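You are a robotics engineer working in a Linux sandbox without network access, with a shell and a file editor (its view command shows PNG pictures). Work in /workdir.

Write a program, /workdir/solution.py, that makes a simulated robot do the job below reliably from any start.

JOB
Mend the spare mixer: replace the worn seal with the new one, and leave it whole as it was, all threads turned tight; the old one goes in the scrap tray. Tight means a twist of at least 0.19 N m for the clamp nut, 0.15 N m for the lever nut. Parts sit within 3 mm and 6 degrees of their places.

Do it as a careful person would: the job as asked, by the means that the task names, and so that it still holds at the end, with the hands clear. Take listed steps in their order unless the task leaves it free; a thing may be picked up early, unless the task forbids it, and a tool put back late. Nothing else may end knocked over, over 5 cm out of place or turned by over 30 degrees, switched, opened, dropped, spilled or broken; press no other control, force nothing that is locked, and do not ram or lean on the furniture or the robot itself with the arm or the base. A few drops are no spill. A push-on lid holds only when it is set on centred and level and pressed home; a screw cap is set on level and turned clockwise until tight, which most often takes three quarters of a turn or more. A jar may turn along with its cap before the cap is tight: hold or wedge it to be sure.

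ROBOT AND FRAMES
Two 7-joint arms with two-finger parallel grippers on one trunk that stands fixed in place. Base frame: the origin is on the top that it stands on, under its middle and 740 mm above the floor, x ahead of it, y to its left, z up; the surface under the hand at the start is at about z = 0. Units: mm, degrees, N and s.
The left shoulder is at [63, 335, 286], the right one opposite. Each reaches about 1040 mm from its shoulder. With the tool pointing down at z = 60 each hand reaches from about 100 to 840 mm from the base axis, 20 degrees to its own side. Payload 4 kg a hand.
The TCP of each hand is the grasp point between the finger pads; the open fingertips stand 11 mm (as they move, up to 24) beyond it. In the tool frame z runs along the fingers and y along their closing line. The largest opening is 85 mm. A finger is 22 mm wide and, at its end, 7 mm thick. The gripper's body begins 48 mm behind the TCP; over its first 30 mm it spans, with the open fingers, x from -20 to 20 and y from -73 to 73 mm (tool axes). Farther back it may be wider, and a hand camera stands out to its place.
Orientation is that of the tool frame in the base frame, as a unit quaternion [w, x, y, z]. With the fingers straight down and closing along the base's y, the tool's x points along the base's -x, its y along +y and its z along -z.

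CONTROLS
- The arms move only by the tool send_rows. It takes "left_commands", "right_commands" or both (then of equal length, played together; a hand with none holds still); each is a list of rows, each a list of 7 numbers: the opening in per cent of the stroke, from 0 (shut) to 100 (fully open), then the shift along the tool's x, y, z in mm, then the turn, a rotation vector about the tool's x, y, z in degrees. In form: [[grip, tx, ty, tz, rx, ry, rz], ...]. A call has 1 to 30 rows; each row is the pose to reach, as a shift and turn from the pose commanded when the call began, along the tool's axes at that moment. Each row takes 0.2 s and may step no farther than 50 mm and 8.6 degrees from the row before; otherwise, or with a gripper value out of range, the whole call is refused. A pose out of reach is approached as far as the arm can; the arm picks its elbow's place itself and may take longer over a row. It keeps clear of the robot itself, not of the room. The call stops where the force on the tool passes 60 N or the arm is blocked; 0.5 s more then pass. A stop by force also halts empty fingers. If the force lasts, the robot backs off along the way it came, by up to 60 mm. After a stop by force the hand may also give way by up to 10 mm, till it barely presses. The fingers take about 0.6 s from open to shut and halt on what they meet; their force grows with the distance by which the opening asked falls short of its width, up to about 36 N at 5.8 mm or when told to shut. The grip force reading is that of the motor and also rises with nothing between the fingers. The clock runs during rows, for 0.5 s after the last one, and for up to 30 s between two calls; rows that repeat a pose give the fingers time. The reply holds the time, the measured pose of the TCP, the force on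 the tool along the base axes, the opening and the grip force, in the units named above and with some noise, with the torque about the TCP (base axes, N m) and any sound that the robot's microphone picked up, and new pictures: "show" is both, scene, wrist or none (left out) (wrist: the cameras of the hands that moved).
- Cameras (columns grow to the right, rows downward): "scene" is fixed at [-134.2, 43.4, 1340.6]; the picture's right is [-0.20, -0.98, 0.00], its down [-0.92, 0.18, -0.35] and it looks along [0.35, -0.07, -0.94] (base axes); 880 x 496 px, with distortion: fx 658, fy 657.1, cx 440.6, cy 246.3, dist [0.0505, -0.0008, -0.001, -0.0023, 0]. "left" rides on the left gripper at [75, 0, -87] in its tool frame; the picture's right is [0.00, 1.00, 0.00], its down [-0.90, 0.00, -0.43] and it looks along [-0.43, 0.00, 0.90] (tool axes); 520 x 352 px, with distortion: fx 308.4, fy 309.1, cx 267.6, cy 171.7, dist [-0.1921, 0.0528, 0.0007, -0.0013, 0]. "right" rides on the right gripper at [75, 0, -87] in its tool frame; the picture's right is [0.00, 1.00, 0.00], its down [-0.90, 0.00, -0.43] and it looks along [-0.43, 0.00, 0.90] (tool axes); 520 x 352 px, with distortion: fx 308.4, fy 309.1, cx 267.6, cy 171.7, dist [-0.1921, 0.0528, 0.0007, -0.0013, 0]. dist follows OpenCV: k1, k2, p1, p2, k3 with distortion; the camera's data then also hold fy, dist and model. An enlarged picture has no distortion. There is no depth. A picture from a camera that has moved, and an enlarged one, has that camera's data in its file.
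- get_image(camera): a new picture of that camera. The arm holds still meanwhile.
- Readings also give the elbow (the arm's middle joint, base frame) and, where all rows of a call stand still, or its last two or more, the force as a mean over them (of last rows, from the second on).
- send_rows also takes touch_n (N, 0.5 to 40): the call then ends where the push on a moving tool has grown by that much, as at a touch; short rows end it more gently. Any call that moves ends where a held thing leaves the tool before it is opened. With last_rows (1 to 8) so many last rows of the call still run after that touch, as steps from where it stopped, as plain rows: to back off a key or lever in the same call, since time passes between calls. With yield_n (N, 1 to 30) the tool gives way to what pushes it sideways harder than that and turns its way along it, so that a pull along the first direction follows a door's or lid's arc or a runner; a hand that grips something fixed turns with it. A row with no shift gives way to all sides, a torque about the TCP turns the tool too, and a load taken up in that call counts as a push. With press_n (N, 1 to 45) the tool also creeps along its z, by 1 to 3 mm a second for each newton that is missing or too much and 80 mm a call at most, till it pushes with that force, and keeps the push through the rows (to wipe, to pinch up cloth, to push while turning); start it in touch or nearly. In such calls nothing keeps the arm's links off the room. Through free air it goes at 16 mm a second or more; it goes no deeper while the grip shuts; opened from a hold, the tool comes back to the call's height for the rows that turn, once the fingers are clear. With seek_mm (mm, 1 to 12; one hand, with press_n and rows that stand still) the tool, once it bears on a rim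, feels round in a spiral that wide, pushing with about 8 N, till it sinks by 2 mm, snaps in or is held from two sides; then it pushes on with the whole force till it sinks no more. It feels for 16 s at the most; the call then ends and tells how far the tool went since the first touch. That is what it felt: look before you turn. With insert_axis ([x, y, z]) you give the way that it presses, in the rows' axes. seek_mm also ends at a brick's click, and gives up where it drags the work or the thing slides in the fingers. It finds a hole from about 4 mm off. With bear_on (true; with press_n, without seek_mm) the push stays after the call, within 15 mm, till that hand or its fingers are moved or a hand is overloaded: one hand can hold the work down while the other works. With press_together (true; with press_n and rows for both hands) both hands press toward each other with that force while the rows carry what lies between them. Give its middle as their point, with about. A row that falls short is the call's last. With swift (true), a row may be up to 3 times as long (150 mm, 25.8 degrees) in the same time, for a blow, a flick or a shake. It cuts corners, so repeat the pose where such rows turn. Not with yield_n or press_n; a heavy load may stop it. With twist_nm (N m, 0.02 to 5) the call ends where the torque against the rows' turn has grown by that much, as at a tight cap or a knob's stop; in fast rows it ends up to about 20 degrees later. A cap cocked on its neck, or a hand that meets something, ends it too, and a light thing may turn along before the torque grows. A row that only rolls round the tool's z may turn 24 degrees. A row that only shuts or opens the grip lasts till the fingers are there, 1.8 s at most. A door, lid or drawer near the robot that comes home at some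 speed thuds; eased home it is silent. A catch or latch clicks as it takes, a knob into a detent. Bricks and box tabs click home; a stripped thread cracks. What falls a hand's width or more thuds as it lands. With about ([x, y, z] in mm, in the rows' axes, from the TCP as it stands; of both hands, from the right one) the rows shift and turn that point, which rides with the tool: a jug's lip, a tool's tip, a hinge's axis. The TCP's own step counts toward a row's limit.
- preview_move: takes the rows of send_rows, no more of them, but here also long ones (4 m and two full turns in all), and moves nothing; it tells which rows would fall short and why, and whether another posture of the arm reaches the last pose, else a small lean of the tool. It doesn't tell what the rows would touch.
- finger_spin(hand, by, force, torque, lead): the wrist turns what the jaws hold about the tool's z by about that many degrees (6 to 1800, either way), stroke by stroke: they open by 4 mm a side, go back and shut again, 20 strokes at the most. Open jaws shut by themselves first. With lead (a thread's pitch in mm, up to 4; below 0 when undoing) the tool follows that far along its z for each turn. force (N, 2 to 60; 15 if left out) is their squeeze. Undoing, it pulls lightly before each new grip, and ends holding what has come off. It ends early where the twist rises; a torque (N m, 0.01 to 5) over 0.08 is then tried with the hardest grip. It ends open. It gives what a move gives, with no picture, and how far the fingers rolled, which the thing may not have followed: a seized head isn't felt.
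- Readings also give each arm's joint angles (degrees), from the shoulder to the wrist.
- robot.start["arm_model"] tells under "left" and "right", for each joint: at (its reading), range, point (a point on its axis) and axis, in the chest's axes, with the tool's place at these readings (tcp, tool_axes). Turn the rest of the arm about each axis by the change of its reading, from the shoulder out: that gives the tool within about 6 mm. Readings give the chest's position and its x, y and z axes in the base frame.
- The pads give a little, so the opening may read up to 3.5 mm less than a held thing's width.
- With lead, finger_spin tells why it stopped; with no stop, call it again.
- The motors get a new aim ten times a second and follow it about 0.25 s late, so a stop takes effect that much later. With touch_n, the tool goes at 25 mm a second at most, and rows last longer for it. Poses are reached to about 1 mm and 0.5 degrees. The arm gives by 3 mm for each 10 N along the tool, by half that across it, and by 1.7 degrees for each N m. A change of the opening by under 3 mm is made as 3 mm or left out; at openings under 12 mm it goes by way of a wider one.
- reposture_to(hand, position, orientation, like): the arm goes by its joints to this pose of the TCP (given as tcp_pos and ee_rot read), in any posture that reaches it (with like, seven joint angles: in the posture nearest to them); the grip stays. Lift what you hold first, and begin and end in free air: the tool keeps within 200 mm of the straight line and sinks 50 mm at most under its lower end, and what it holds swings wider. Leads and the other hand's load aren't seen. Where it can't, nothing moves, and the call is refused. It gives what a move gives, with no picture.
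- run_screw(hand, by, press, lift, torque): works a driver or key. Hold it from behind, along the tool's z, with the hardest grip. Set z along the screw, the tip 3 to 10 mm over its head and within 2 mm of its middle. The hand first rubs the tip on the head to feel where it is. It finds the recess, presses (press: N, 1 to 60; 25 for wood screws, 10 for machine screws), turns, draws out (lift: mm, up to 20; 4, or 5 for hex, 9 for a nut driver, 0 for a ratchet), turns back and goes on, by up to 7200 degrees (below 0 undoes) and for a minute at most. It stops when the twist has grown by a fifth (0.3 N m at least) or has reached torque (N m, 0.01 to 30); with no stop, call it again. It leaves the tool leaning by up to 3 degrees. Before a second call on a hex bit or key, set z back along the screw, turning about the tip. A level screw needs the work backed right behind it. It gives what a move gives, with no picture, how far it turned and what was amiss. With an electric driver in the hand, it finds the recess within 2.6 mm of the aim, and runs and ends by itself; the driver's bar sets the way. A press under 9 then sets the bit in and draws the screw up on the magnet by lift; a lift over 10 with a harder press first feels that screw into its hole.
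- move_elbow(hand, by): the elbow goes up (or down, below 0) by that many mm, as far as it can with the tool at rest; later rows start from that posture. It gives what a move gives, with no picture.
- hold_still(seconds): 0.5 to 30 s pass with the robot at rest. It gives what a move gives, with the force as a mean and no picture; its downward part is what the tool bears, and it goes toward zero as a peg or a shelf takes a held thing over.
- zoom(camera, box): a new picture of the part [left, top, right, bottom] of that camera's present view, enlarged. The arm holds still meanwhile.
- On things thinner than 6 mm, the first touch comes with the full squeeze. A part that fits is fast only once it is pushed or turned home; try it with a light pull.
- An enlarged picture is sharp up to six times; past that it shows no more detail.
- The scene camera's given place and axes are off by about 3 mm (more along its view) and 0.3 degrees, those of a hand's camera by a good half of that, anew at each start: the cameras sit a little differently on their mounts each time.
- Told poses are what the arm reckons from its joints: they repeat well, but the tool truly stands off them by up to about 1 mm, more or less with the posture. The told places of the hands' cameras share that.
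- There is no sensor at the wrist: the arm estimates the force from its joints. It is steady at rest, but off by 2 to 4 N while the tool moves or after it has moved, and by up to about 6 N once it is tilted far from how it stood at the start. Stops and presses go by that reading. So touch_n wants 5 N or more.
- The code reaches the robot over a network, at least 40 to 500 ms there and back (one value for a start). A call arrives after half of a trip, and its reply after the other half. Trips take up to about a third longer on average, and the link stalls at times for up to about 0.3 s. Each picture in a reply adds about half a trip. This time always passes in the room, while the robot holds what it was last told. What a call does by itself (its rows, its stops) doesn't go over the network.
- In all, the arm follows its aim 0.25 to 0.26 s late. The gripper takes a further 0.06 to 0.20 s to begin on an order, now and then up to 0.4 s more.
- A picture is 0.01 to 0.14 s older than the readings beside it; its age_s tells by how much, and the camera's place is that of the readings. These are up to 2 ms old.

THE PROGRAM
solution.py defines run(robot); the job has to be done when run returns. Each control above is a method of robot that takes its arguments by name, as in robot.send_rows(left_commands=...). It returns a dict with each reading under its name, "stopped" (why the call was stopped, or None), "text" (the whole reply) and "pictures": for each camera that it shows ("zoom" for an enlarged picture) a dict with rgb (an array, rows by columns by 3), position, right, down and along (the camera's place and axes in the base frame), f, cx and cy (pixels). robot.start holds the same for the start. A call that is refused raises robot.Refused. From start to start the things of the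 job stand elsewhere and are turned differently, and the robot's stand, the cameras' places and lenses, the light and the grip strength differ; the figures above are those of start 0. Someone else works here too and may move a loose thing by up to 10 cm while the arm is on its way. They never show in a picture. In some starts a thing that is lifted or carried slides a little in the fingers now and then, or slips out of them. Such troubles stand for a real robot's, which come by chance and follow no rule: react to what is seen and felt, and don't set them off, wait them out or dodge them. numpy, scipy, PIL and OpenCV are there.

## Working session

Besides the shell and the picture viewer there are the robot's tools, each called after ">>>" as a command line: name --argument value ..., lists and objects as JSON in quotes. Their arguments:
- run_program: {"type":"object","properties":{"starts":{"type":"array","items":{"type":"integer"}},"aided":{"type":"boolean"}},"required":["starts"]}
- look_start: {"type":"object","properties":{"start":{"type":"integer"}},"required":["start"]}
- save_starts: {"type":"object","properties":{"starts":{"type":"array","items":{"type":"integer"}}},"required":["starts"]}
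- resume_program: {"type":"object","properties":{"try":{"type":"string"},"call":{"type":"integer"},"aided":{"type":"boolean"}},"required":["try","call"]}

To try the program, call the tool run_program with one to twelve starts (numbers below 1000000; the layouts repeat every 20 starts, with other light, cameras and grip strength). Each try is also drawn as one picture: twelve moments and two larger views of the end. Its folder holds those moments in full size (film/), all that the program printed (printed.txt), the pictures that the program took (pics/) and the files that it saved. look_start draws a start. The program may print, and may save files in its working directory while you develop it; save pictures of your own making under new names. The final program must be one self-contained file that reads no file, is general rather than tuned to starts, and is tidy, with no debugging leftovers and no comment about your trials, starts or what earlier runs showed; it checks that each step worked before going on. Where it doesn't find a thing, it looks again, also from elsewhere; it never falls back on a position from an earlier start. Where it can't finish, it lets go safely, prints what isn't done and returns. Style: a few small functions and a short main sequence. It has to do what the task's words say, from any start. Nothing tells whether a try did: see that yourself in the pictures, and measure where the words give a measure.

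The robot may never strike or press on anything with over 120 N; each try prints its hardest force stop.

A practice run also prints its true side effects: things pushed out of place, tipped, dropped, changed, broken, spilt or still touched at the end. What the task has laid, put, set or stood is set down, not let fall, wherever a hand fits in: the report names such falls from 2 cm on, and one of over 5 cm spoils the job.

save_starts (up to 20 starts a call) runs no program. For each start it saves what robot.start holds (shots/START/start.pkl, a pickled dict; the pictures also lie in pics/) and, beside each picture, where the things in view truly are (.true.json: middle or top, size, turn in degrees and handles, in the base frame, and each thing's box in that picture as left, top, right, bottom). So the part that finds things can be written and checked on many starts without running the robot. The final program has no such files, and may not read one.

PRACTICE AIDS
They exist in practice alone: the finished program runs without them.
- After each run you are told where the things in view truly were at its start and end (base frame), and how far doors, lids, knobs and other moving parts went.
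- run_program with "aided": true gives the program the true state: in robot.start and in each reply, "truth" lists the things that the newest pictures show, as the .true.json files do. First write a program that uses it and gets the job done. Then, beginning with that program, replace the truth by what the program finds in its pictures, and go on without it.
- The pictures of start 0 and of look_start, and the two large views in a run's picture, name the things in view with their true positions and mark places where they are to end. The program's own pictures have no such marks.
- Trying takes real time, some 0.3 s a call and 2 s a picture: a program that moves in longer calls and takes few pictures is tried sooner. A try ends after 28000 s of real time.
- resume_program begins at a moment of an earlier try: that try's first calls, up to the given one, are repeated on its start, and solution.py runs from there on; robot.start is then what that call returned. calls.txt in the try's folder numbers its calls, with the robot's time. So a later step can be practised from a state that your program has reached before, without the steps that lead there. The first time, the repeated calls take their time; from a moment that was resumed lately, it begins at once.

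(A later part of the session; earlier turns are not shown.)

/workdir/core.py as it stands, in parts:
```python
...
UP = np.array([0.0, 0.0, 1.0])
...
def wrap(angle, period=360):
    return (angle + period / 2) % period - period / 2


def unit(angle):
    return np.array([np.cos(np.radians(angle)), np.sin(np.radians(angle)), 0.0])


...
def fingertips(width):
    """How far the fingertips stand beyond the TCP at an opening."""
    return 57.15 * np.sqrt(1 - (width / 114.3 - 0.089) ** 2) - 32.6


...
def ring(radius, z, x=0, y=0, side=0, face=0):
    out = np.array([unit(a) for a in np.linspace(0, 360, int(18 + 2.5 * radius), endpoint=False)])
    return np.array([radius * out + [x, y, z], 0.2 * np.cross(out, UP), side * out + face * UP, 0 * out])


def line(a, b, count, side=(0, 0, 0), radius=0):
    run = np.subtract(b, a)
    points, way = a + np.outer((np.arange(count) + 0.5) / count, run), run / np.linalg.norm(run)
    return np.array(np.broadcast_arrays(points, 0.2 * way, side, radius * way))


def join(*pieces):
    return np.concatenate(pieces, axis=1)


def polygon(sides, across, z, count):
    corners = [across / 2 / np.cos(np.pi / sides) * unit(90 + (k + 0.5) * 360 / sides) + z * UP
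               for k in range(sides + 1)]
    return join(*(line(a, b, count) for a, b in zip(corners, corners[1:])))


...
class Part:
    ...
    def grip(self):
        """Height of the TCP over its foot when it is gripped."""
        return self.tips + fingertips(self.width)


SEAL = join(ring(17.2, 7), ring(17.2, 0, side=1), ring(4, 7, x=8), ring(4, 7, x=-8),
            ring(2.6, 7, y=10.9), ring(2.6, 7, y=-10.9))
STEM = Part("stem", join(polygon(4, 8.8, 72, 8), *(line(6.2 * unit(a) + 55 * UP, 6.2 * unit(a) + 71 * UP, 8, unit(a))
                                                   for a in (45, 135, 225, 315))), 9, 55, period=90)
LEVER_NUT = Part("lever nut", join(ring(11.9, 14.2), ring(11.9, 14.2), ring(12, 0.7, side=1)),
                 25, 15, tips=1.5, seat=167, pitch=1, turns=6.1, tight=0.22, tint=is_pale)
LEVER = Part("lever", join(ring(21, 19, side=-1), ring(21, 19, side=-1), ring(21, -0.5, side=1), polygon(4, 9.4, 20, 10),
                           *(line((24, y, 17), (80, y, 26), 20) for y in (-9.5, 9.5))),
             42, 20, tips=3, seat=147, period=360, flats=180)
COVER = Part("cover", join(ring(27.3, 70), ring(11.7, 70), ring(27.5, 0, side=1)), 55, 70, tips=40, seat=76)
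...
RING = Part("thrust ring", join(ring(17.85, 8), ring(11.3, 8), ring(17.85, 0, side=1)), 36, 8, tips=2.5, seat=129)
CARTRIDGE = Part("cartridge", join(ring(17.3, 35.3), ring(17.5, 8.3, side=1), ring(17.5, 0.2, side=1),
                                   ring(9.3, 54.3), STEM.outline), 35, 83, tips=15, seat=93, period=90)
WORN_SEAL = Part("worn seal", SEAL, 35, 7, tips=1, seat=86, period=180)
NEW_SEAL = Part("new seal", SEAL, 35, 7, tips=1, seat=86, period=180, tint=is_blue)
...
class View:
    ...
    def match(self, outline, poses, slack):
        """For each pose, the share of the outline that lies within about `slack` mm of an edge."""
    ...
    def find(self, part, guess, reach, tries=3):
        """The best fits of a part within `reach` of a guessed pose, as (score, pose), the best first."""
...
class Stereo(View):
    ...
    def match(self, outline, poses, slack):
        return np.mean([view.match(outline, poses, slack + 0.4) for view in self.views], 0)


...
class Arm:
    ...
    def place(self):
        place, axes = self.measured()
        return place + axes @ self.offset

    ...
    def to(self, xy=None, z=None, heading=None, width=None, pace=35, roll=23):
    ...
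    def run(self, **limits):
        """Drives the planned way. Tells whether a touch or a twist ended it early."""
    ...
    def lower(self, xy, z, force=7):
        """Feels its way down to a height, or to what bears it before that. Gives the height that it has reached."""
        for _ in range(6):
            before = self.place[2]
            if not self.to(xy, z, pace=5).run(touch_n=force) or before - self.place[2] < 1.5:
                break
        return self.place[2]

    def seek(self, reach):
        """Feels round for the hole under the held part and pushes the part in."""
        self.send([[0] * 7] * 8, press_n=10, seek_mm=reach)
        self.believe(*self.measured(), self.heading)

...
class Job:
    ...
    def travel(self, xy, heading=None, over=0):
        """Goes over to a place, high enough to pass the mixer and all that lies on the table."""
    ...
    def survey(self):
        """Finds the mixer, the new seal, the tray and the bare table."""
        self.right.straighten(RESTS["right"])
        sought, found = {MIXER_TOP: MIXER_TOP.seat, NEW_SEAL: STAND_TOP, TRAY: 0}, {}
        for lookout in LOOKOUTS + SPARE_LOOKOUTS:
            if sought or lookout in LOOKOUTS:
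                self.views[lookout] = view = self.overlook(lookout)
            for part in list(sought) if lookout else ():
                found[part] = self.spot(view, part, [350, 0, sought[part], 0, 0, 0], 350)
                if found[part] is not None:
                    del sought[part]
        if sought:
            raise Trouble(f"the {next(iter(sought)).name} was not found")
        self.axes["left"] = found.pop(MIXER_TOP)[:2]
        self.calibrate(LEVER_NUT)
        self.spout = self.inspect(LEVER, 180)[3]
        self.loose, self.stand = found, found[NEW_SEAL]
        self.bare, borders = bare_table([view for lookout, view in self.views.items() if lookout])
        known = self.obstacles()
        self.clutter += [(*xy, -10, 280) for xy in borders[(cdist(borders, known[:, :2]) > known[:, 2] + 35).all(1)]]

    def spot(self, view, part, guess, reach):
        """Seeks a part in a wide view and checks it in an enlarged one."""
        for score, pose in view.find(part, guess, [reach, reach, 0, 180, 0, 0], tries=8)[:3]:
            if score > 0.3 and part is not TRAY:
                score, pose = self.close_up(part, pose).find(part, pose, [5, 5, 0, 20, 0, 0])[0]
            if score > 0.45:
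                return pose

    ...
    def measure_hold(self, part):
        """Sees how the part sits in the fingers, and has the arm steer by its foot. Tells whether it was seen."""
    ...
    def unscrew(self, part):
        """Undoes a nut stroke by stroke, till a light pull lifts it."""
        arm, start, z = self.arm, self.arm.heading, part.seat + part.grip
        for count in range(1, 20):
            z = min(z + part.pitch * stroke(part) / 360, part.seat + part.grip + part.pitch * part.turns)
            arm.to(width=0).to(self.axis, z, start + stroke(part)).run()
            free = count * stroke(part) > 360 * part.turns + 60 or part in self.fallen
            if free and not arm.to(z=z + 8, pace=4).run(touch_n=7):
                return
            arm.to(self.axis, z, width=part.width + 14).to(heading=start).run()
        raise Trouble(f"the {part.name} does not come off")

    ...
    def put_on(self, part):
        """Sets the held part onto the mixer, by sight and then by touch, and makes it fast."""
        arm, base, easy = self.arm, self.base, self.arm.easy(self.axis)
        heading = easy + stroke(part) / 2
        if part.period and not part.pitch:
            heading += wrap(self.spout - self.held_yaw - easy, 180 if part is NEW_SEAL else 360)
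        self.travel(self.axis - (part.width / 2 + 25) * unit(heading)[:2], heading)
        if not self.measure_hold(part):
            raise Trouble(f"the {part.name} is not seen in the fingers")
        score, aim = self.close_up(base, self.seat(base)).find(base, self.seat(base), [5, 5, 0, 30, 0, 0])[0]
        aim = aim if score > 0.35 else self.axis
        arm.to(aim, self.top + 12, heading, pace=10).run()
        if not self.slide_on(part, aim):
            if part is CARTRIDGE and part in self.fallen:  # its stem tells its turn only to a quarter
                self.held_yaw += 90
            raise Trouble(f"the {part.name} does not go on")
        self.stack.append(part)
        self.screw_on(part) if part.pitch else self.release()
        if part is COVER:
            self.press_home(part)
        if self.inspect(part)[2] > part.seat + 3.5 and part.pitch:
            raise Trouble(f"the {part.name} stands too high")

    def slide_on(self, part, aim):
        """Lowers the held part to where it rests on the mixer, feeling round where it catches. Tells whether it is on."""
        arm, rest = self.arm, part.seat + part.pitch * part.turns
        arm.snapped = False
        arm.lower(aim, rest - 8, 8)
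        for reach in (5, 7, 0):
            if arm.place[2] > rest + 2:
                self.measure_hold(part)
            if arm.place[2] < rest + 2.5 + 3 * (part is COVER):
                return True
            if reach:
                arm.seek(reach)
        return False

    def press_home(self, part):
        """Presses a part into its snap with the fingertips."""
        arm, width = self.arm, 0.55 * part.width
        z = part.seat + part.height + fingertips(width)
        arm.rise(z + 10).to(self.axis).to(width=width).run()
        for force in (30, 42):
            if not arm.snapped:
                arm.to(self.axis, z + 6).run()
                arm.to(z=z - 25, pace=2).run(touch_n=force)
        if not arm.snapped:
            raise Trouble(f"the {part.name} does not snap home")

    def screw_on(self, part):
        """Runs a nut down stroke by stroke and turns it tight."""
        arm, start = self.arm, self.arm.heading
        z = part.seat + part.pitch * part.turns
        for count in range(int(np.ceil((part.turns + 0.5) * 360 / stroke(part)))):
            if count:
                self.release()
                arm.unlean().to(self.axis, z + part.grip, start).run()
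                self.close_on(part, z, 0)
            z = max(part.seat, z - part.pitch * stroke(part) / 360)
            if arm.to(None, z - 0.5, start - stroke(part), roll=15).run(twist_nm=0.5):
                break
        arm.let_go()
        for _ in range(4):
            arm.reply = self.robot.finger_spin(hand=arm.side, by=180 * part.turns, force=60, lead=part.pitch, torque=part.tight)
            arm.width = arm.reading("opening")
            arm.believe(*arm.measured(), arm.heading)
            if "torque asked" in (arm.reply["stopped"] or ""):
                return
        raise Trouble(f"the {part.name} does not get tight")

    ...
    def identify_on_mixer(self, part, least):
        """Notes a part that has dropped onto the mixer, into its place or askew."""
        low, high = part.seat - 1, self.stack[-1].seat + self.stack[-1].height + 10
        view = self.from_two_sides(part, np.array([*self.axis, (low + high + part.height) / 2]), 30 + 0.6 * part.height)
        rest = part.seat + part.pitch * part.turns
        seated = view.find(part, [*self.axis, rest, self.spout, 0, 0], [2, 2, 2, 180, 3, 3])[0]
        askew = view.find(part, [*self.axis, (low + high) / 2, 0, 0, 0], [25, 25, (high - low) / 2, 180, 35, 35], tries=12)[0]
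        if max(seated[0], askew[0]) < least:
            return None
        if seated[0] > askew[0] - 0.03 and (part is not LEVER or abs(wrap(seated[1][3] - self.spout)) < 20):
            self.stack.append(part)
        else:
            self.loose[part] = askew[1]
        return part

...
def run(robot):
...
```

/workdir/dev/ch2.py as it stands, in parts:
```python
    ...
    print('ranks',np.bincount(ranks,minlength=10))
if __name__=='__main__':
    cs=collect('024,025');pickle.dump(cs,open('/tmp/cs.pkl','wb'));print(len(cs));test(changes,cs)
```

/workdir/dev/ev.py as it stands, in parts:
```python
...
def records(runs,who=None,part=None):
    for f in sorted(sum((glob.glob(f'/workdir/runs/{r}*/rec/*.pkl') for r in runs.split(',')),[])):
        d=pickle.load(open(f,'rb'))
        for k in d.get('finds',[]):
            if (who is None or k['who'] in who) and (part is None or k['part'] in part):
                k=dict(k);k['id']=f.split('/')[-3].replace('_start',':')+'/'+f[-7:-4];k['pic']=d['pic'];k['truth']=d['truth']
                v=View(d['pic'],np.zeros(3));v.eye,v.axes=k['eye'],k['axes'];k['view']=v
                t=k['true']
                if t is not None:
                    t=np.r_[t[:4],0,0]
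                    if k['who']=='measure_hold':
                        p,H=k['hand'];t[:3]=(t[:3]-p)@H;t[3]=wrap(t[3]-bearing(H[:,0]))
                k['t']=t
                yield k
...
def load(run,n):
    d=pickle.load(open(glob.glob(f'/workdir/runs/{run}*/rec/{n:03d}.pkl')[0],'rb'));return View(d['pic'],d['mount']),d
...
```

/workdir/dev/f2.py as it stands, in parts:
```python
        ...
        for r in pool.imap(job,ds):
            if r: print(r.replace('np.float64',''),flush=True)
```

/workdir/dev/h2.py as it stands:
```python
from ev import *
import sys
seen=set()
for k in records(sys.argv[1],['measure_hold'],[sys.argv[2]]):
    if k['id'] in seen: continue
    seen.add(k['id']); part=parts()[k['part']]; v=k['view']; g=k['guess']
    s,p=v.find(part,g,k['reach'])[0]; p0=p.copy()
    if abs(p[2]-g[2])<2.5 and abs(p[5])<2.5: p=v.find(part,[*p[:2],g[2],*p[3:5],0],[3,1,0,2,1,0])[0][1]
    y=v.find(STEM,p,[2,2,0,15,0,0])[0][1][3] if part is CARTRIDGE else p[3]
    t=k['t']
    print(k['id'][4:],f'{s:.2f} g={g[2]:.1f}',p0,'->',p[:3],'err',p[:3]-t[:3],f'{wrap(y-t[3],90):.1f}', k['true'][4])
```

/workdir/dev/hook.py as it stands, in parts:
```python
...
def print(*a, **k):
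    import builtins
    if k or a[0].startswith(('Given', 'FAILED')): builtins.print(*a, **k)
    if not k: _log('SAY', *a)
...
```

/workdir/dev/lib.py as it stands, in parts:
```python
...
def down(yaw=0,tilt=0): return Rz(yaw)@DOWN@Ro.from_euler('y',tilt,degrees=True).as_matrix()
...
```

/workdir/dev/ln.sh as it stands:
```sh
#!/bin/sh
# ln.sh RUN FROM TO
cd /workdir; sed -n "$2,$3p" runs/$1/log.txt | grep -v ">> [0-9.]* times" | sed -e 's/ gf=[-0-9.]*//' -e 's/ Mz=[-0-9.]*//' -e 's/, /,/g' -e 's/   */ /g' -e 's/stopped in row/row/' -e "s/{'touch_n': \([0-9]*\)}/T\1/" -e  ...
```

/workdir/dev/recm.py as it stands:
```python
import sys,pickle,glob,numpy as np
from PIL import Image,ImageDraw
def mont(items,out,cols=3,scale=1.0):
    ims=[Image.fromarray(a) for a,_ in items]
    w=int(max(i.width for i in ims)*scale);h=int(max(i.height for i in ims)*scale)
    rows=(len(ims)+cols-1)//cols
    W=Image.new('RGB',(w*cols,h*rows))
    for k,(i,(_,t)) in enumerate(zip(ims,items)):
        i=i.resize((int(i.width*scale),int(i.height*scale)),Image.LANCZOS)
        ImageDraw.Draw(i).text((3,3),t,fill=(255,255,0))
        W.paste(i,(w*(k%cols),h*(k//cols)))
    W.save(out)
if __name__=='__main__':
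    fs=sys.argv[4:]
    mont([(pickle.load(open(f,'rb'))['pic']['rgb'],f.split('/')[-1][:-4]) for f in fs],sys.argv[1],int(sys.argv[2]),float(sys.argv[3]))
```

View /tmp/m.png

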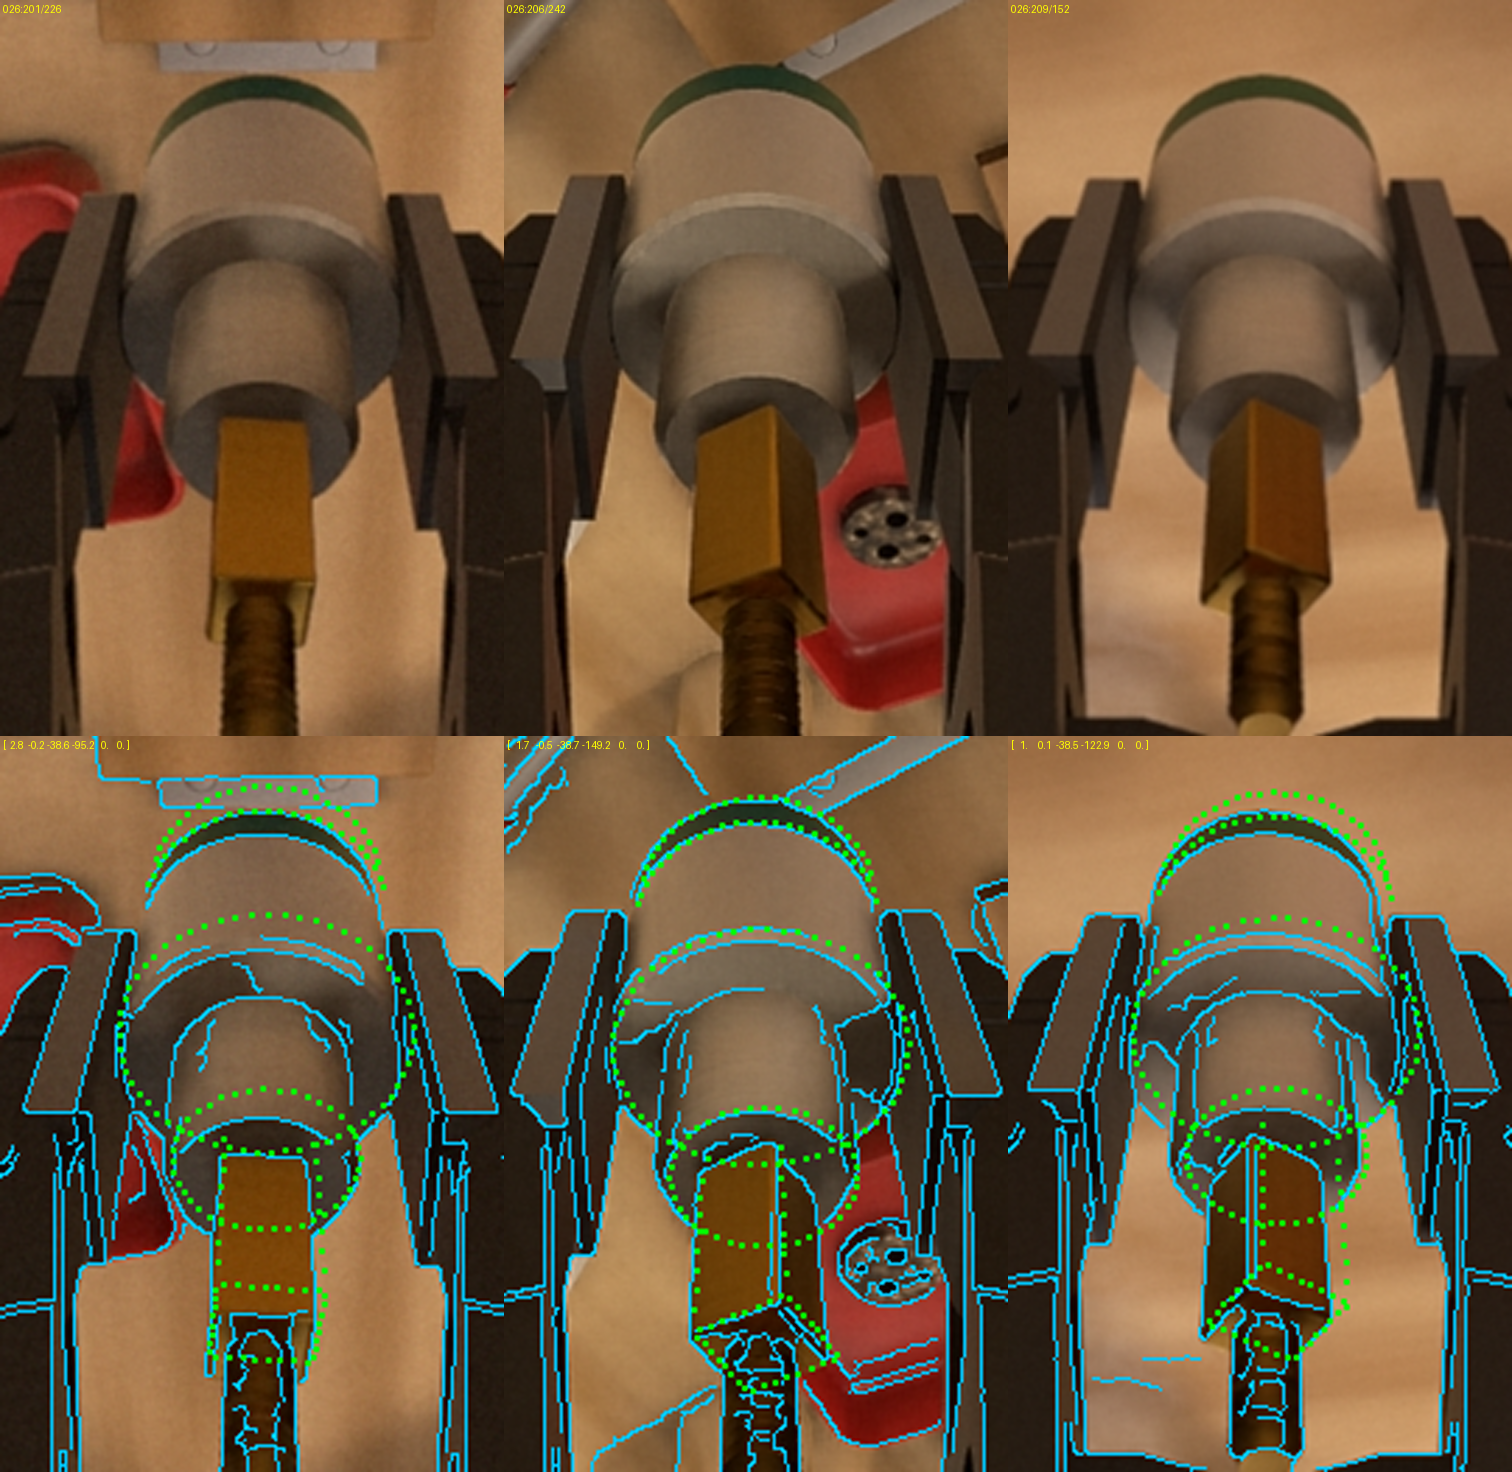

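```bash
cd /workdir/dev && cat > cart.py <<'E'
from ev import *
from scipy.optimize import minimize
from dataclasses import replace
R=[];seen=set()
for k in records('026',None,['cartridge']):
    if k['id'] in seen or k['who'] not in ('measure_hold','inspect','pick','spot','put_on') or k['t'] is None: continue
    seen.add(k['id'])
    if k['who']=='measure_hold':
        if abs(k['t'][2]-k['guess'][2])>1.2 or k['guess'][2]<-39.5 or k['true'][4]>1: continue
        z=k['guess'][2]; g=np.array([0,0,z,k['t'][3],0,0])
    else:
        if k['view'].lens[0]<400 : continue
        z=93 if k['t'][2]>50 else 0
        if abs(k['t'][2]-z)>1.6: continue
        g=np.r_[k['t'][:2],z,k['t'][3],0,0]
    k['g']=g;R.append(k)
pickle.dump([(k['id'],k['who'],k['view'],k['g'],k['t']) for k in R],open('/tmp/cart.pkl','wb'))
print(len(R),{w:sum(k['who']==w for k in R) for w in set(k['who'] for k in R)})
base=replace(CARTRIDGE,outline=join(ring(17.5,8,side=1),ring(17.5,0,side=1),ring(17.5,8,side=1),ring(17.5,0,side=1),ring(17.3,35.3),STEM.outline))
rs=np.arange(8,19,0.2);zs=np.arange(-2,58,0.3)
maps={}
for k in R:
    p=k['view'].find(base,k['g'],[4,4,0,8,0,0])[0][1]
    M=np.array([k['view'].match(ring(r,0,side=0),p[None]+np.outer(zs,[0,0,1,0,0,0]),0.1) for r in rs]).T
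    maps.setdefault('hold' if k['who']=='measure_hold' else 'other',[]).append(M)
ims=[]
for w,M in maps.items():
    M=np.mean(M,0);pk=(M==cv2.dilate(M,np.ones((5,5))))&(M>0.25)
    print(w,[(round(rs[j],1),round(zs[i],1),round(M[i,j],2)) for i,j in zip(*np.nonzero(pk))])
    ims.append((cv2.resize(cv2.applyColorMap(np.uint8(np.clip(M[::-1]*400,0,255)),cv2.COLORMAP_JET)[...,::-1],None,fx=6,fy=4,interpolation=cv2.INTER_NEAREST),w))
mont(ims,'/tmp/m.png',2)
E
python3 cart.py | sed 's/np.float64//g'
```

```text
Traceback (most recent call last):
  File "/workdir/dev/cart.py", line 5, in <module>
    for k in records('026',None,['cartridge']):
             ~~~~~~~^^^^^^^^^^^^^^^^^^^^^^^^^^
  File "/workdir/dev/ev.py", line 14, in records
    v=View(d['pic'],np.zeros(3));v.eye,v.axes=k['eye'],k['axes'];k['view']=v
                                              ~^^^^^^^
KeyError: 'eye'
```

View /tmp/m.png

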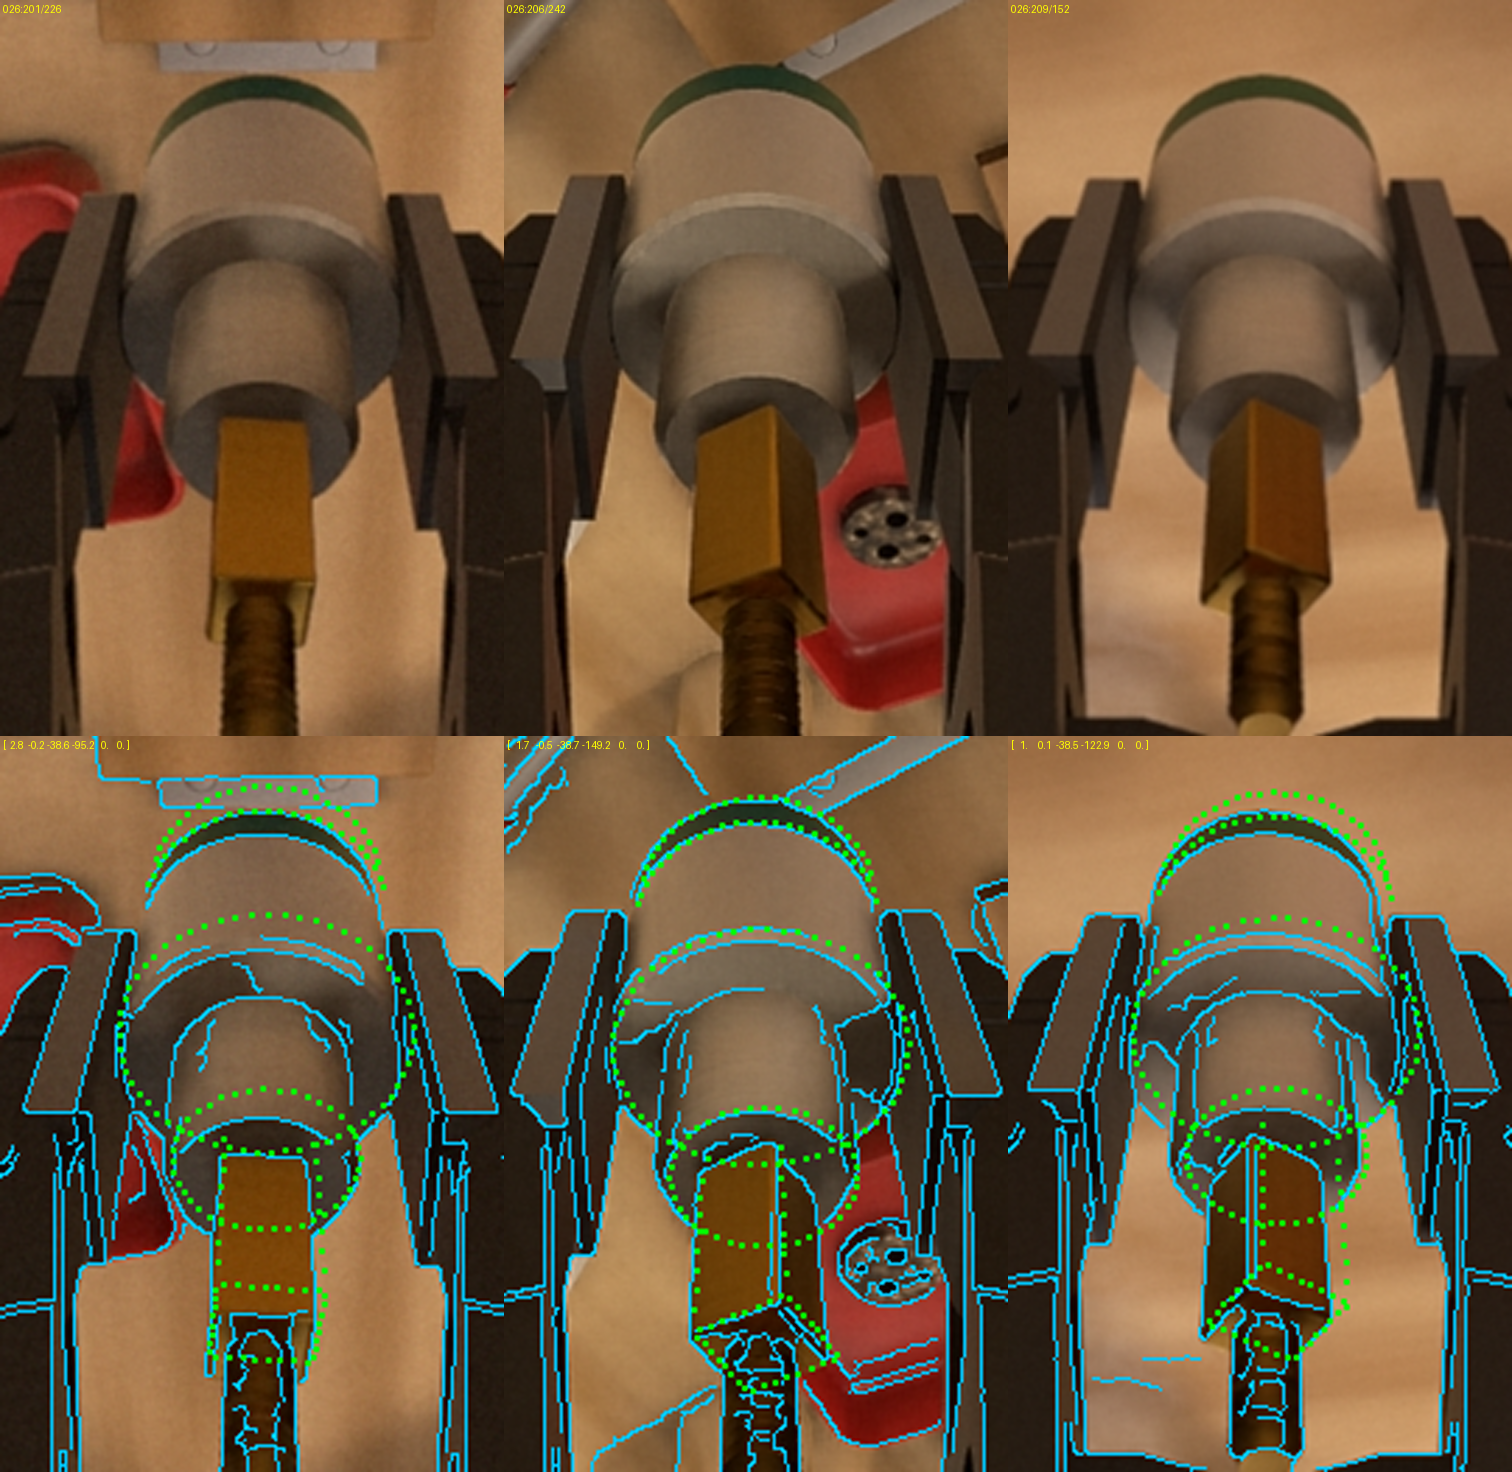

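```bash
cd /workdir/dev && sed -i "s/if (who is None or k\['who'\] in who) and/if 'eye' in k and (who is None or k['who'] in who) and/" ev.py && python3 cart.py | sed 's/np.float64//g' | tr -d '()' 
```

```text
89 {'pick': 13, 'spot': 13, 'put_on': 20, 'inspect': 20, 'measure_hold': 23}
other [17.6, 0.4, 0.32, 17.6, 8.5, 0.42, 17.8, 9.4, 0.41, 17.6, 34.6, 0.62, 10.4, 35.8, 0.35, 10.4, 51.4, 0.28, 9.0, 53.8, 0.35]
hold [17.4, -0.2, 0.46, 17.6, 8.2, 0.42, 9.4, 34.0, 0.29, 17.6, 34.3, 0.32, 10.4, 35.8, 0.34, 16.6, 35.8, 0.45, 10.4, 51.7, 0.27, 9.0, 53.8, 0.4]
```

```bash
cd /workdir/dev && cat > cart2.py <<'E'
from ev import *
from dataclasses import replace
from multiprocessing import Pool
R=pickle.load(open('/tmp/cart.pkl','rb'))
def stem(a=8.8,zt=72,r=6.2,zb=None,bev=0):
    o=[polygon(4,a,zt,8)]
    for c in (45,135,225,315):
        for b in ((-bev,bev) if bev else (0,)):
            o.append(line(r*unit(c+b)+55*UP,r*unit(c+b)+71*UP,8,unit(c)))
    return join(*o)
def body(): return join(ring(17.5,0,side=1),ring(17.5,8.3,side=1),ring(17.5,34.4),ring(16.6,35.9,side=1),ring(10.4,35.8,side=1),ring(9,53.8,side=1))
def one(a):
    i,out,st=a;id,who,v,g,t=R[i]
    part=replace(CARTRIDGE,outline=out)
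    if who=='measure_hold':
        s,p=v.find(part,g,[8,2.4,12,10,0.4,15])[0]
        q=v.find(part,[*p[:2],g[2],*p[3:5],0],[3,1,0,2,1,0])[0][1]
    else:
        s,p=v.find(part,g,[5,5,0,20,0,0])[0];q=p
    y=v.find(replace(STEM,outline=st),q,[2,2,0,15,0,0])[0][1][3]
    return [who=='measure_hold',s,p[2]-g[2],p[5],p[0]-q[0],q[0]-t[0],q[1]-t[1],wrap(p[3]-t[3],90),wrap(y-t[3],90)]
def test(name,out,st):
    with Pool(6) as P: A=np.array(P.map(one,[(i,out,st) for i in range(len(R))]))
    np.set_printoptions(precision=2)
    for h in (1,0):
        B=A[A[:,0]==h][:,1:];print(name,h,'mean',B.mean(0),'sd',B.std(0))
if __name__=='__main__':
    print('score dz tilt dx | ex ey yaw stemyaw')
    test('old',CARTRIDGE.outline,STEM.outline)
    test('new',join(body(),STEM.outline),STEM.outline)
    test('nostem',body(),STEM.outline)
    test('new2',join(body(),ring(10.4,51.6,side=-1),STEM.outline),STEM.outline)
E
nproc; python3 cart2.py
```

```text
2
score dz tilt dx | ex ey yaw stemyaw
old 1 mean [ 0.59 -2.17 -1.36 -0.89 -1.84  0.22  1.55  0.55] sd [0.02 1.02 0.98 0.46 1.19 0.77 3.57 1.9 ]
old 0 mean [ 0.6   0.    0.    0.   -1.    0.93  0.74  0.23] sd [0.08 0.   0.   0.   1.02 1.28 4.44 2.69]
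new 1 mean [ 0.65 -0.47 -0.08 -0.26 -1.96  0.18  1.48  0.67] sd [0.04 0.58 0.4  0.34 1.16 0.77 2.68 2.15]
new 0 mean [ 0.63  0.    0.    0.   -1.04  1.    0.7   0.18] sd [0.08 0.   0.   0.   1.02 1.32 3.86 2.88]
nostem 1 mean [ 0.67  0.32  0.19  0.07 -1.98  0.22 -0.73  0.6 ] sd [0.05 0.53 0.39 0.31 1.17 0.77 6.05 2.22]
nostem 0 mean [ 0.66  0.    0.    0.   -0.99  1.11 -0.46 -0.07] sd [ 0.08  0.    0.    0.    1.1   1.34 14.83  3.56]
new2 1 mean [ 0.63 -0.33  0.   -0.24 -1.96  0.17  1.1   0.69] sd [0.04 0.55 0.37 0.35 1.16 0.77 2.45 2.05]
new2 0 mean [ 0.61  0.    0.    0.   -1.17  0.93  0.69  0.11] sd [0.07 0.   0.   0.   0.92 1.3  3.41 2.79]
```

```bash
cd /workdir/dev && cat > cart3.py <<'E'
from cart2 import *
out=join(body(),ring(10.4,51.6,side=-1),STEM.outline)
Q=[]
for id,who,v,g,t in R:
    Q.append(v.find(replace(CARTRIDGE,outline=out),g,[5,5,0,20,0,0])[0][1])
def faces(a,z,count=8):
    return join(*(line(a/2*2**.5*unit(c)+z*UP,a/2*2**.5*unit(c+90)+z*UP,count,unit(c+45)) for c in (45,135,225,315)))
def verts(r,bev=0,c0=0):
    return join(*(line(r*unit(c+b)+55*UP,r*unit(c+b)+71*UP,8,unit(c)) for c in (45,135,225,315) for b in ((-bev,bev) if bev else (0,))))
V={'old':STEM.outline,'top':polygon(4,8.8,72,8),'top9':polygon(4,9,71.6,8),'top8.4':polygon(4,8.4,72,8),'verts':verts(6.2),'verts6':verts(6.0),'bot':faces(9,54),
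 'top+bot':join(polygon(4,8.8,72,8),faces(9,54)),'all':join(STEM.outline,faces(9,54)),'bev':join(polygon(4,8.8,71.8,8),faces(9,54),verts(6.1,3.5)),'all2':join(polygon(4,9,71.6,8),faces(9,54),verts(6.05))}
for n,o in V.items():
    E=np.array([[who=='measure_hold',*(lambda f:(f[0],wrap(f[1][3]-t[3],90)))(v.find(replace(STEM,outline=o),q,[2,2,0,15,0,0])[0])] for (id,who,v,g,t),q in zip(R,Q)])
    print(f'{n:8}',*(f'| s={E[E[:,0]==h,1].mean():.2f} m={E[E[:,0]==h,2].mean():.1f} sd={E[E[:,0]==h,2].std():.1f} max={abs(E[E[:,0]==h,2]).max():.1f}' for h in (1,0)))
E
python3 cart3.py
```

```text
old      | s=0.64 m=0.9 sd=2.2 max=5.9 | s=0.62 m=-0.0 sd=2.8 max=6.8
top      | s=0.56 m=2.2 sd=3.7 max=12.7 | s=0.61 m=0.6 sd=3.2 max=10.6
top9     | s=0.53 m=2.2 sd=3.3 max=10.7 | s=0.59 m=0.6 sd=3.5 max=10.1
top8.4   | s=0.59 m=2.3 sd=3.3 max=7.1 | s=0.64 m=0.4 sd=2.5 max=7.2
verts    | s=0.96 m=-2.2 sd=5.0 max=11.1 | s=0.82 m=1.7 sd=6.3 max=16.4
verts6   | s=0.95 m=0.6 sd=6.4 max=10.9 | s=0.82 m=2.2 sd=7.1 max=16.4
bot      | s=0.89 m=1.3 sd=1.7 max=4.9 | s=0.78 m=1.1 sd=4.7 max=14.4
top+bot  | s=0.53 m=1.8 sd=3.0 max=6.1 | s=0.60 m=-0.3 sd=2.6 max=6.5
all      | s=0.60 m=0.7 sd=2.1 max=5.5 | s=0.61 m=-0.1 sd=2.4 max=5.2
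bev      | s=0.64 m=-0.3 sd=2.2 max=5.1 | s=0.61 m=0.4 sd=2.5 max=7.1
all2     | s=0.66 m=1.9 sd=2.3 max=5.0 | s=0.62 m=0.4 sd=2.4 max=5.0
```

```bash
cd /workdir && W=260 dev/ln.sh 026_start206 322 346; W=260 dev/ln.sh 026_start200 252 268
```

```text
[241] travel l p=[350.1,-34.8,154.3] F=[-0.9,-0.5,-2.4] w=34.7 
 FIND 242 measure_hold cartridge [0.62,0.62,0.62] [ 0.6 0.1 -41.1 -65.4 -0.1 -2.2] err=[ 1.1 0.6 -2.3] -6.2 tilt=0.0 0.5s
 FIND 242 measure_hold cartridge [0.0] [ 0.6 0.1 -38.7 -65.4 -0.1 0. ] err=[1. 0.6 0.1] -6.2 tilt=0.0 0.0s
 FIND 242 measure_hold stem [0.69] [ 0.8 -0.2 -38.7 -60.1 -0.1 0. ] 0.1s
 FIND 243 put_on new seal [0.81,0.81,0.81] [329.4 -70.2 86. 179.2 0. 0. ] err=[ 0.4 -0.2 -0.5] 0.2 tilt=0.0 0.4s
[244] put_on l p=[330.1,-69.4,152.3] F=[-0.8,0.6,-2.5] w=34.7 
[245] slide_on l T8 p=[329.8,-69.5,137.7] F=[-0.9,0.9,-1.9] w=34.7 STOP row 5 touch
[246] slide_on l T8 p=[329.7,-69.6,137.7] F=[-0.6,1.2,-1.7] w=34.7 STOP row 3 touch
 FIND 247 measure_hold cartridge [0.57,0.51,0.51] [ -0.1 0.1 -41.4 -64.8 0.1 -2.2] err=[ 1. 0.4 -3.2] -5.6 tilt=0.0 0.5s
 FIND 247 measure_hold stem [0.63] [ -0.2 -0. -41.4 -63.4 0.1 -2.2] 0.0s
[248] slide_on l {'press_n': 10,'seek_mm': 5} p=[324.4,-67.7,137.8] F=[-2.1,-2.6,8.4] w=34.7 
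 >> left joints allow a turn about the tool's z of: [160.0,-290.0]
 >> the left tool went since the first touch: [-5.2,1.9,0.0]
 FIND 249 measure_hold cartridge [0.59,0.59] [ -0.2 0.3 -41.3 -64. 0.1 -1.9] err=[ 0.9 -0. -3. ] -4.7 tilt=0.0 0.6s
 FIND 249 measure_hold cartridge [0.0] [ -0.2 0.3 -41.4 -64. 0.1 0. ] err=[ 0.9 -0. -3.1] -4.7 tilt=0.0 0.2s
 FIND 249 measure_hold stem [0.61] [ -2.2 0.3 -41.4 -63.9 0.1 0. ] 0.0s
[250] slide_on l {'press_n': 10,'seek_mm': 7} p=[324.7,-63.6,137.7] F=[0.9,1.8,7.3] w=34.7 
 >> left joints allow a turn about the tool's z of: [160.0,-290.0]
 >> the left tool went since the first touch: [0.2,3.9,0.0]
 FIND 251 measure_hold cartridge [0.0] [ 0. 0. -41.4 -63.9 0. 0. ] err=[ 1. 0.1 -2.2] -4.9 tilt=1.0 0.5s
SAY cartridge: the cartridge does not go on
== back_off cartridge call=251
 FIND 193 put_on seal's seat [0.66,0.66,0.66] [ 279. -121.4 76. -180.7 0. 0. ] 1.9s
[194] put_on l p=[278.7,-120.2,136.5] F=[-0.8,1.0,-0.7] w=33.2 
[195] slide_on l T8 p=[278.3,-120.6,117.9] F=[0.4,-0.9,-3.7] w=33.2 STOP row 6 touch
[196] slide_on l T8 p=[278.3,-120.7,116.4] F=[-0.9,0.3,-3.5] w=33.2 STOP row 3 touch
[197] slide_on l T8 p=[278.2,-121.2,114.5] F=[-1.0,-0.5,-3.2] w=33.2 STOP row 3 touch
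[198] slide_on l T8 p=[278.5,-120.9,113.9] F=[-1.4,0.5,-0.9] w=33.2 STOP row 3 touch
 FIND 199 measure_hold new seal [0.78,0.78,0.78] [ -1.1 -0.7 -23.5 -18.9 0.7 -0.8] err=[-1.4 -1.9 -0.1] -0.1 tilt=1.0 0.4s
 FIND 199 measure_hold new seal [0.83,0.82,0.82] [ 0.1 -0.8 -22.1 -18.7 -0.2 -2. ] err=[-0.2 -1.7 1.3] 0.0 tilt=1.0 1.1s
 FIND 199 measure_hold new seal [0.8,0.8,0.8] [ 0.1 -0.8 -22. -18.7 -0.3 -1.8] err=[-0.2 -1.7 1.4] 0.1 tilt=1.0 1.0s
 FIND 199 measure_hold new seal [0.71,0.71,0.7] [ 0.1 -0.8 -22. -18.3 -0.1 -1.6] err=[-0.3 -1.7 1.4] 0.4 tilt=1.0 0.6s
 FIND 199 measure_hold new seal [0.77,0.77] [ -1.5 -0.7 -24. -18.7 0.1 0. ] err=[-1.8 -2.1 -0.6] 0.1 tilt=1.0 0.5s
[200] slide_on l {'press_n': 10,'seek_mm': 5} p=[278.5,-120.9,109.9] F=[-1.2,1.1,0.5] w=33.2 STOP row 8 (left hand): it sank and bears again,or is held from two sides; the comm
 >> left joints allow a turn about the tool's z of: [300.0,-140.0]
 >> the left tool went since the first touch: [0.0,0.1,-3.9]
[201] release l p=[278.6,-120.7,109.9] F=[-0.4,0.9,0.4] w=47.2 
[202] inspect l p=[278.7,-120.8,141.5] F=[-0.9,0.4,1.2] w=47.2 
```

```bash
cd /workdir && python3 - <<'E'
s=open('core.py').read()
old=s[s.index('STEM = Part("stem"'):s.index('LEVER_NUT = Part(')]
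new='''STEM = Part("stem", join(polygon(4, 8.6, 72, 8), *(edge for a in (45, 135, 225, 315) for edge in (
    line(6.2 * unit(a) + 55 * UP, 6.2 * unit(a) + 71 * UP, 8, unit(a)),
    line(6.3 * unit(a) + 54 * UP, 6.3 * unit(a + 90) + 54 * UP, 8, unit(a + 45))))), 9, 55, period=90)
'''
s=s.replace(old,new)
old=s[s.index('CARTRIDGE = Part("cartridge"'):s.index('WORN_SEAL = Part(')]
new='''CARTRIDGE = Part("cartridge", join(ring(17.5, 0, side=1), ring(17.5, 8.3, side=1), ring(17.5, 34.4),
                                   ring(16.6, 35.9, side=1), ring(10.4, 35.8, side=1), ring(10.4, 51.6, side=-1),
                                   ring(9, 53.8, side=1), STEM.outline), 35, 83, tips=15, seat=93, period=90)
'''
s=s.replace(old,new)
old=s[s.index('        if part.period and not part.pitch:'):s.index('        self.travel(self.axis - (part.width / 2 + 25)')]
new='''        if not part.pitch:  # the way round that it was, or else, where that looks the same, half a turn on
            twist = wrap(self.spout - self.held_yaw - easy)
            heading += twist if abs(twist) < 125 or part is LEVER else wrap(twist, 180)
'''
s=s.replace(old,new)
s=s.replace("self.spot(view, part, [350, 0, sought[part], 0, 0, 0], 350)","self.spot(view, part, [350, 0, sought[part], 180, 0, 0], 350)")
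old=s[s.index('    def slide_on(self, part, aim):'):s.index('    def press_home(self, part):')]
new='''    def slide_on(self, part, aim):
        """Lowers the held part onto the mixer, feeling round where it catches. Tells whether it is on."""
        arm = self.arm
        arm.snapped = False
        for reach in (5, 7):
            arm.lower(aim, part.rest - 8, 8)
            if self.is_down(part):
                return True
            arm.seek(reach)
            if self.is_down(part):
                return True
            arm.to(z=arm.place[2] + 4).to(aim).run()
        return False

    def is_down(self, part):
        if self.arm.place[2] > part.rest + 2:
            self.measure_hold(part)
        return self.arm.place[2] < part.rest + 2.5 + 3 * (part is COVER)

'''
s=s.replace(old,new)
s=s.replace('''        return self.tips + fingertips(self.width)

''','''        return self.tips + fingertips(self.width)

    @property
    def rest(self):
        """Height of its foot when it is set on the mixer and not yet screwed down."""
        return self.seat + self.pitch * self.turns

''')
s=s.replace("part.seat + part.grip + part.pitch * part.turns)","part.rest + part.grip)")
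s=s.replace('''        z = part.seat + part.pitch * part.turns
''','''        z = part.rest
''')
s=s.replace('''        rest = part.seat + part.pitch * part.turns
        seated = view.find(part, [*self.axis, rest, self.spout''','''        seated = view.find(part, [*self.axis, part.rest, self.spout''')
open('core.py','w').write(s)
E
grep -n "part.turns" core.py; cd dev; python3 h2.py 026 cartridge | cut -c1-130 | awk 'NR%2==0'; cd ..; for d in runs/026*; do grep "inspect lever \[" $d/log.txt | tail -1 | sed 's/  */ /g' | cut -c1-140; done
```

```text
779:            free = count * stroke(part) > 360 * part.turns + 60 or part in self.fallen
908:        for count in range(int(np.ceil((part.turns + 0.5) * 360 / stroke(part)))):
918:            arm.reply = self.robot.finger_spin(hand=arm.side, by=180 * part.turns, force=60, lead=part.pitch, torque=part.tight)
200/216 0.64 g=-37.7 [  -0.5    0.5  -37.5 -115.2   -0.1   -0.1] -> [ -0.8   0.4 -37.7] err [-1.3  0.  -0.7] 1.3 0.0
201/153 0.60 g=-39.2 [  -2.6    1.1  -40.5 -118.1    0.1   -0.7] -> [ -2.1   1.1 -39.2] err [-2.9  1.  -0.2] 0.1 0.0
201/231 0.68 g=-41.4 [ -0.6   0.1 -39.8 -94.6  -0.1  -0.4] -> [ -1.9   0.4 -41.4] err [-6.   0.7 -2.4] 1.7 2.0
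202/251 0.63 g=-38.2 [  -1.9   -0.2  -38.8 -119.8   -0.1    0.4] -> [ -1.3  -0.5 -38.2] err [-3.3 -1.3  0.2] -0.1 0.0
203/212 0.62 g=-38.3 [  -1.2    0.9  -38.8 -114.4    0.1   -0.3] -> [ -1.1   0.9 -38.3] err [-2.6  0.5  0.4] 0.5 0.0
204/152 0.68 g=-38.7 [  -1.9    0.7  -38.7 -114.    -0.4    0.6] -> [ -1.5   0.6 -38.7] err [-0.6  0.3 -0.6] -0.0 1.0
205/152 0.62 g=-38.3 [  -3.1   -0.2  -39.5 -125.1    0.3   -0.5] -> [ -2.6   0.1 -38.3] err [-2.4  0.9  0.7] -0.4 1.0
205/242 0.53 g=-38.1 [  2.1   0.9 -38.9  15.1   0.2  -0.7] -> [  2.1   0.9 -38.1] err [-1.   0.4  0. ] -0.0 0.0
206/182 0.66 g=-38.2 [ -1.7  -0.9 -41.9 -45.2   0.3   0.2] -> [ -1.7  -0.9 -41.9] err [-1.7 -0.5  0.1] 3.7 0.0
206/247 0.60 g=-38.7 [  0.6  -0.1 -38.7 -63.8  -0.   -0.1] -> [  0.5  -0.  -38.7] err [-0.2  0.5 -0.5] -2.8 0.0
206/251 0.62 g=-41.4 [  0.7   0.2 -38.7 -65.4   0.    0.1] -> [  0.7   0.2 -38.7] err [0.  1.  0.5] -2.3 1.0
206/286 0.64 g=-38.3 [ -0.8   1.1 -41.9  16.3   0.2  -0. ] -> [ -0.8   1.1 -41.9] err [-1.3  1.   0.2] 1.3 0.0
207/181 0.68 g=-38.5 [  -1.6   -0.7  -38.2 -119.6    0.2    0. ] -> [ -1.8  -0.8 -38.5] err [-2.5 -0.8 -0.8] 4.5 0.0
207/246 0.69 g=-37.9 [ -0.8  -0.7 -37.9 -91.6   0.4   1. ] -> [ -0.1  -0.7 -37.9] err [-0.3 -0.2  0.4] 1.5 1.0
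208/212 0.67 g=-38.3 [  -0.3   -0.7  -39.3 -105.    -0.2   -0.1] -> [  0.3  -0.7 -38.3] err [-1.7 -0.   0.3] 2.3 0.0
209/212 0.63 g=-38.5 [  -1.6    0.8  -38.3 -121.    -0.1   -0.5] -> [ -2.1   0.7 -38.5] err [-3.8  0.8 -0.9] 1.4 0.0
 FIND 335 inspect lever [0.65, 0.62, 0.57] [ 279.8 -120.9 149.6 -179.7 0. 0. ] err=[ 1.3 -0.9 3.6] 0.3 tilt=2.0 0.5s
 FIND 345 inspect lever [0.64, 0.64, 0.62] [278.3 -16.3 145.1 181.5 0. 0. ] err=[-0.2 3.7 -0.9] 1.5 tilt=3.0 0.5s
 FIND 365 inspect lever [0.7, 0.7, 0.7] [325.2 -17.7 145.8 180. 0. 0. ] err=[-3.3 2.9 -0.2] 1.0 tilt=3.0 0.5s
 FIND 332 inspect lever [0.66, 0.65, 0.65] [ 277.7 -116.3 145.2 182. 0. 0. ] err=[-0.8 3.1 -0.8] 1.0 tilt=3.0 0.9s
 FIND 337 inspect lever [0.67, 0.64, 0.57] [ 278.6 -119. 147.4 180.2 0. 0. ] err=[-0.9 1. 1.4] 0.2 tilt=3.0 0.6s
 FIND 360 inspect lever [0.67, 0.67, 0.66] [ 376.6 -118.8 147.3 180.1 0. 0. ] err=[-1.9 1.7 1.3] 1.1 tilt=3.0 0.5s
 FIND 405 inspect lever [0.7, 0.69, 0.69] [327.8 -70.3 148. 178.7 0. 0. ] err=[-1.7 -0.7 1. ] -0.3 tilt=1.0 0.5s
 FIND 360 inspect lever [0.7, 0.69, 0.69] [ 377.6 -120.2 148.7 179.9 0. 0. ] err=[-0.9 -0.6 2.7] 0.9 tilt=3.0 0.7s
 FIND 330 inspect lever [0.68, 0.67, 0.65] [ 228. -119.1 149.2 178.9 0. 0. ] err=[-0.5 0.5 2.2] -0.1 tilt=1.0 0.6s
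 FIND 332 inspect lever [0.67, 0.67, 0.67] [ 378.2 -117.3 146.6 180.3 0. 0. ] err=[-1.3 2.7 0.6] 0.3 tilt=3.0 0.5s
```

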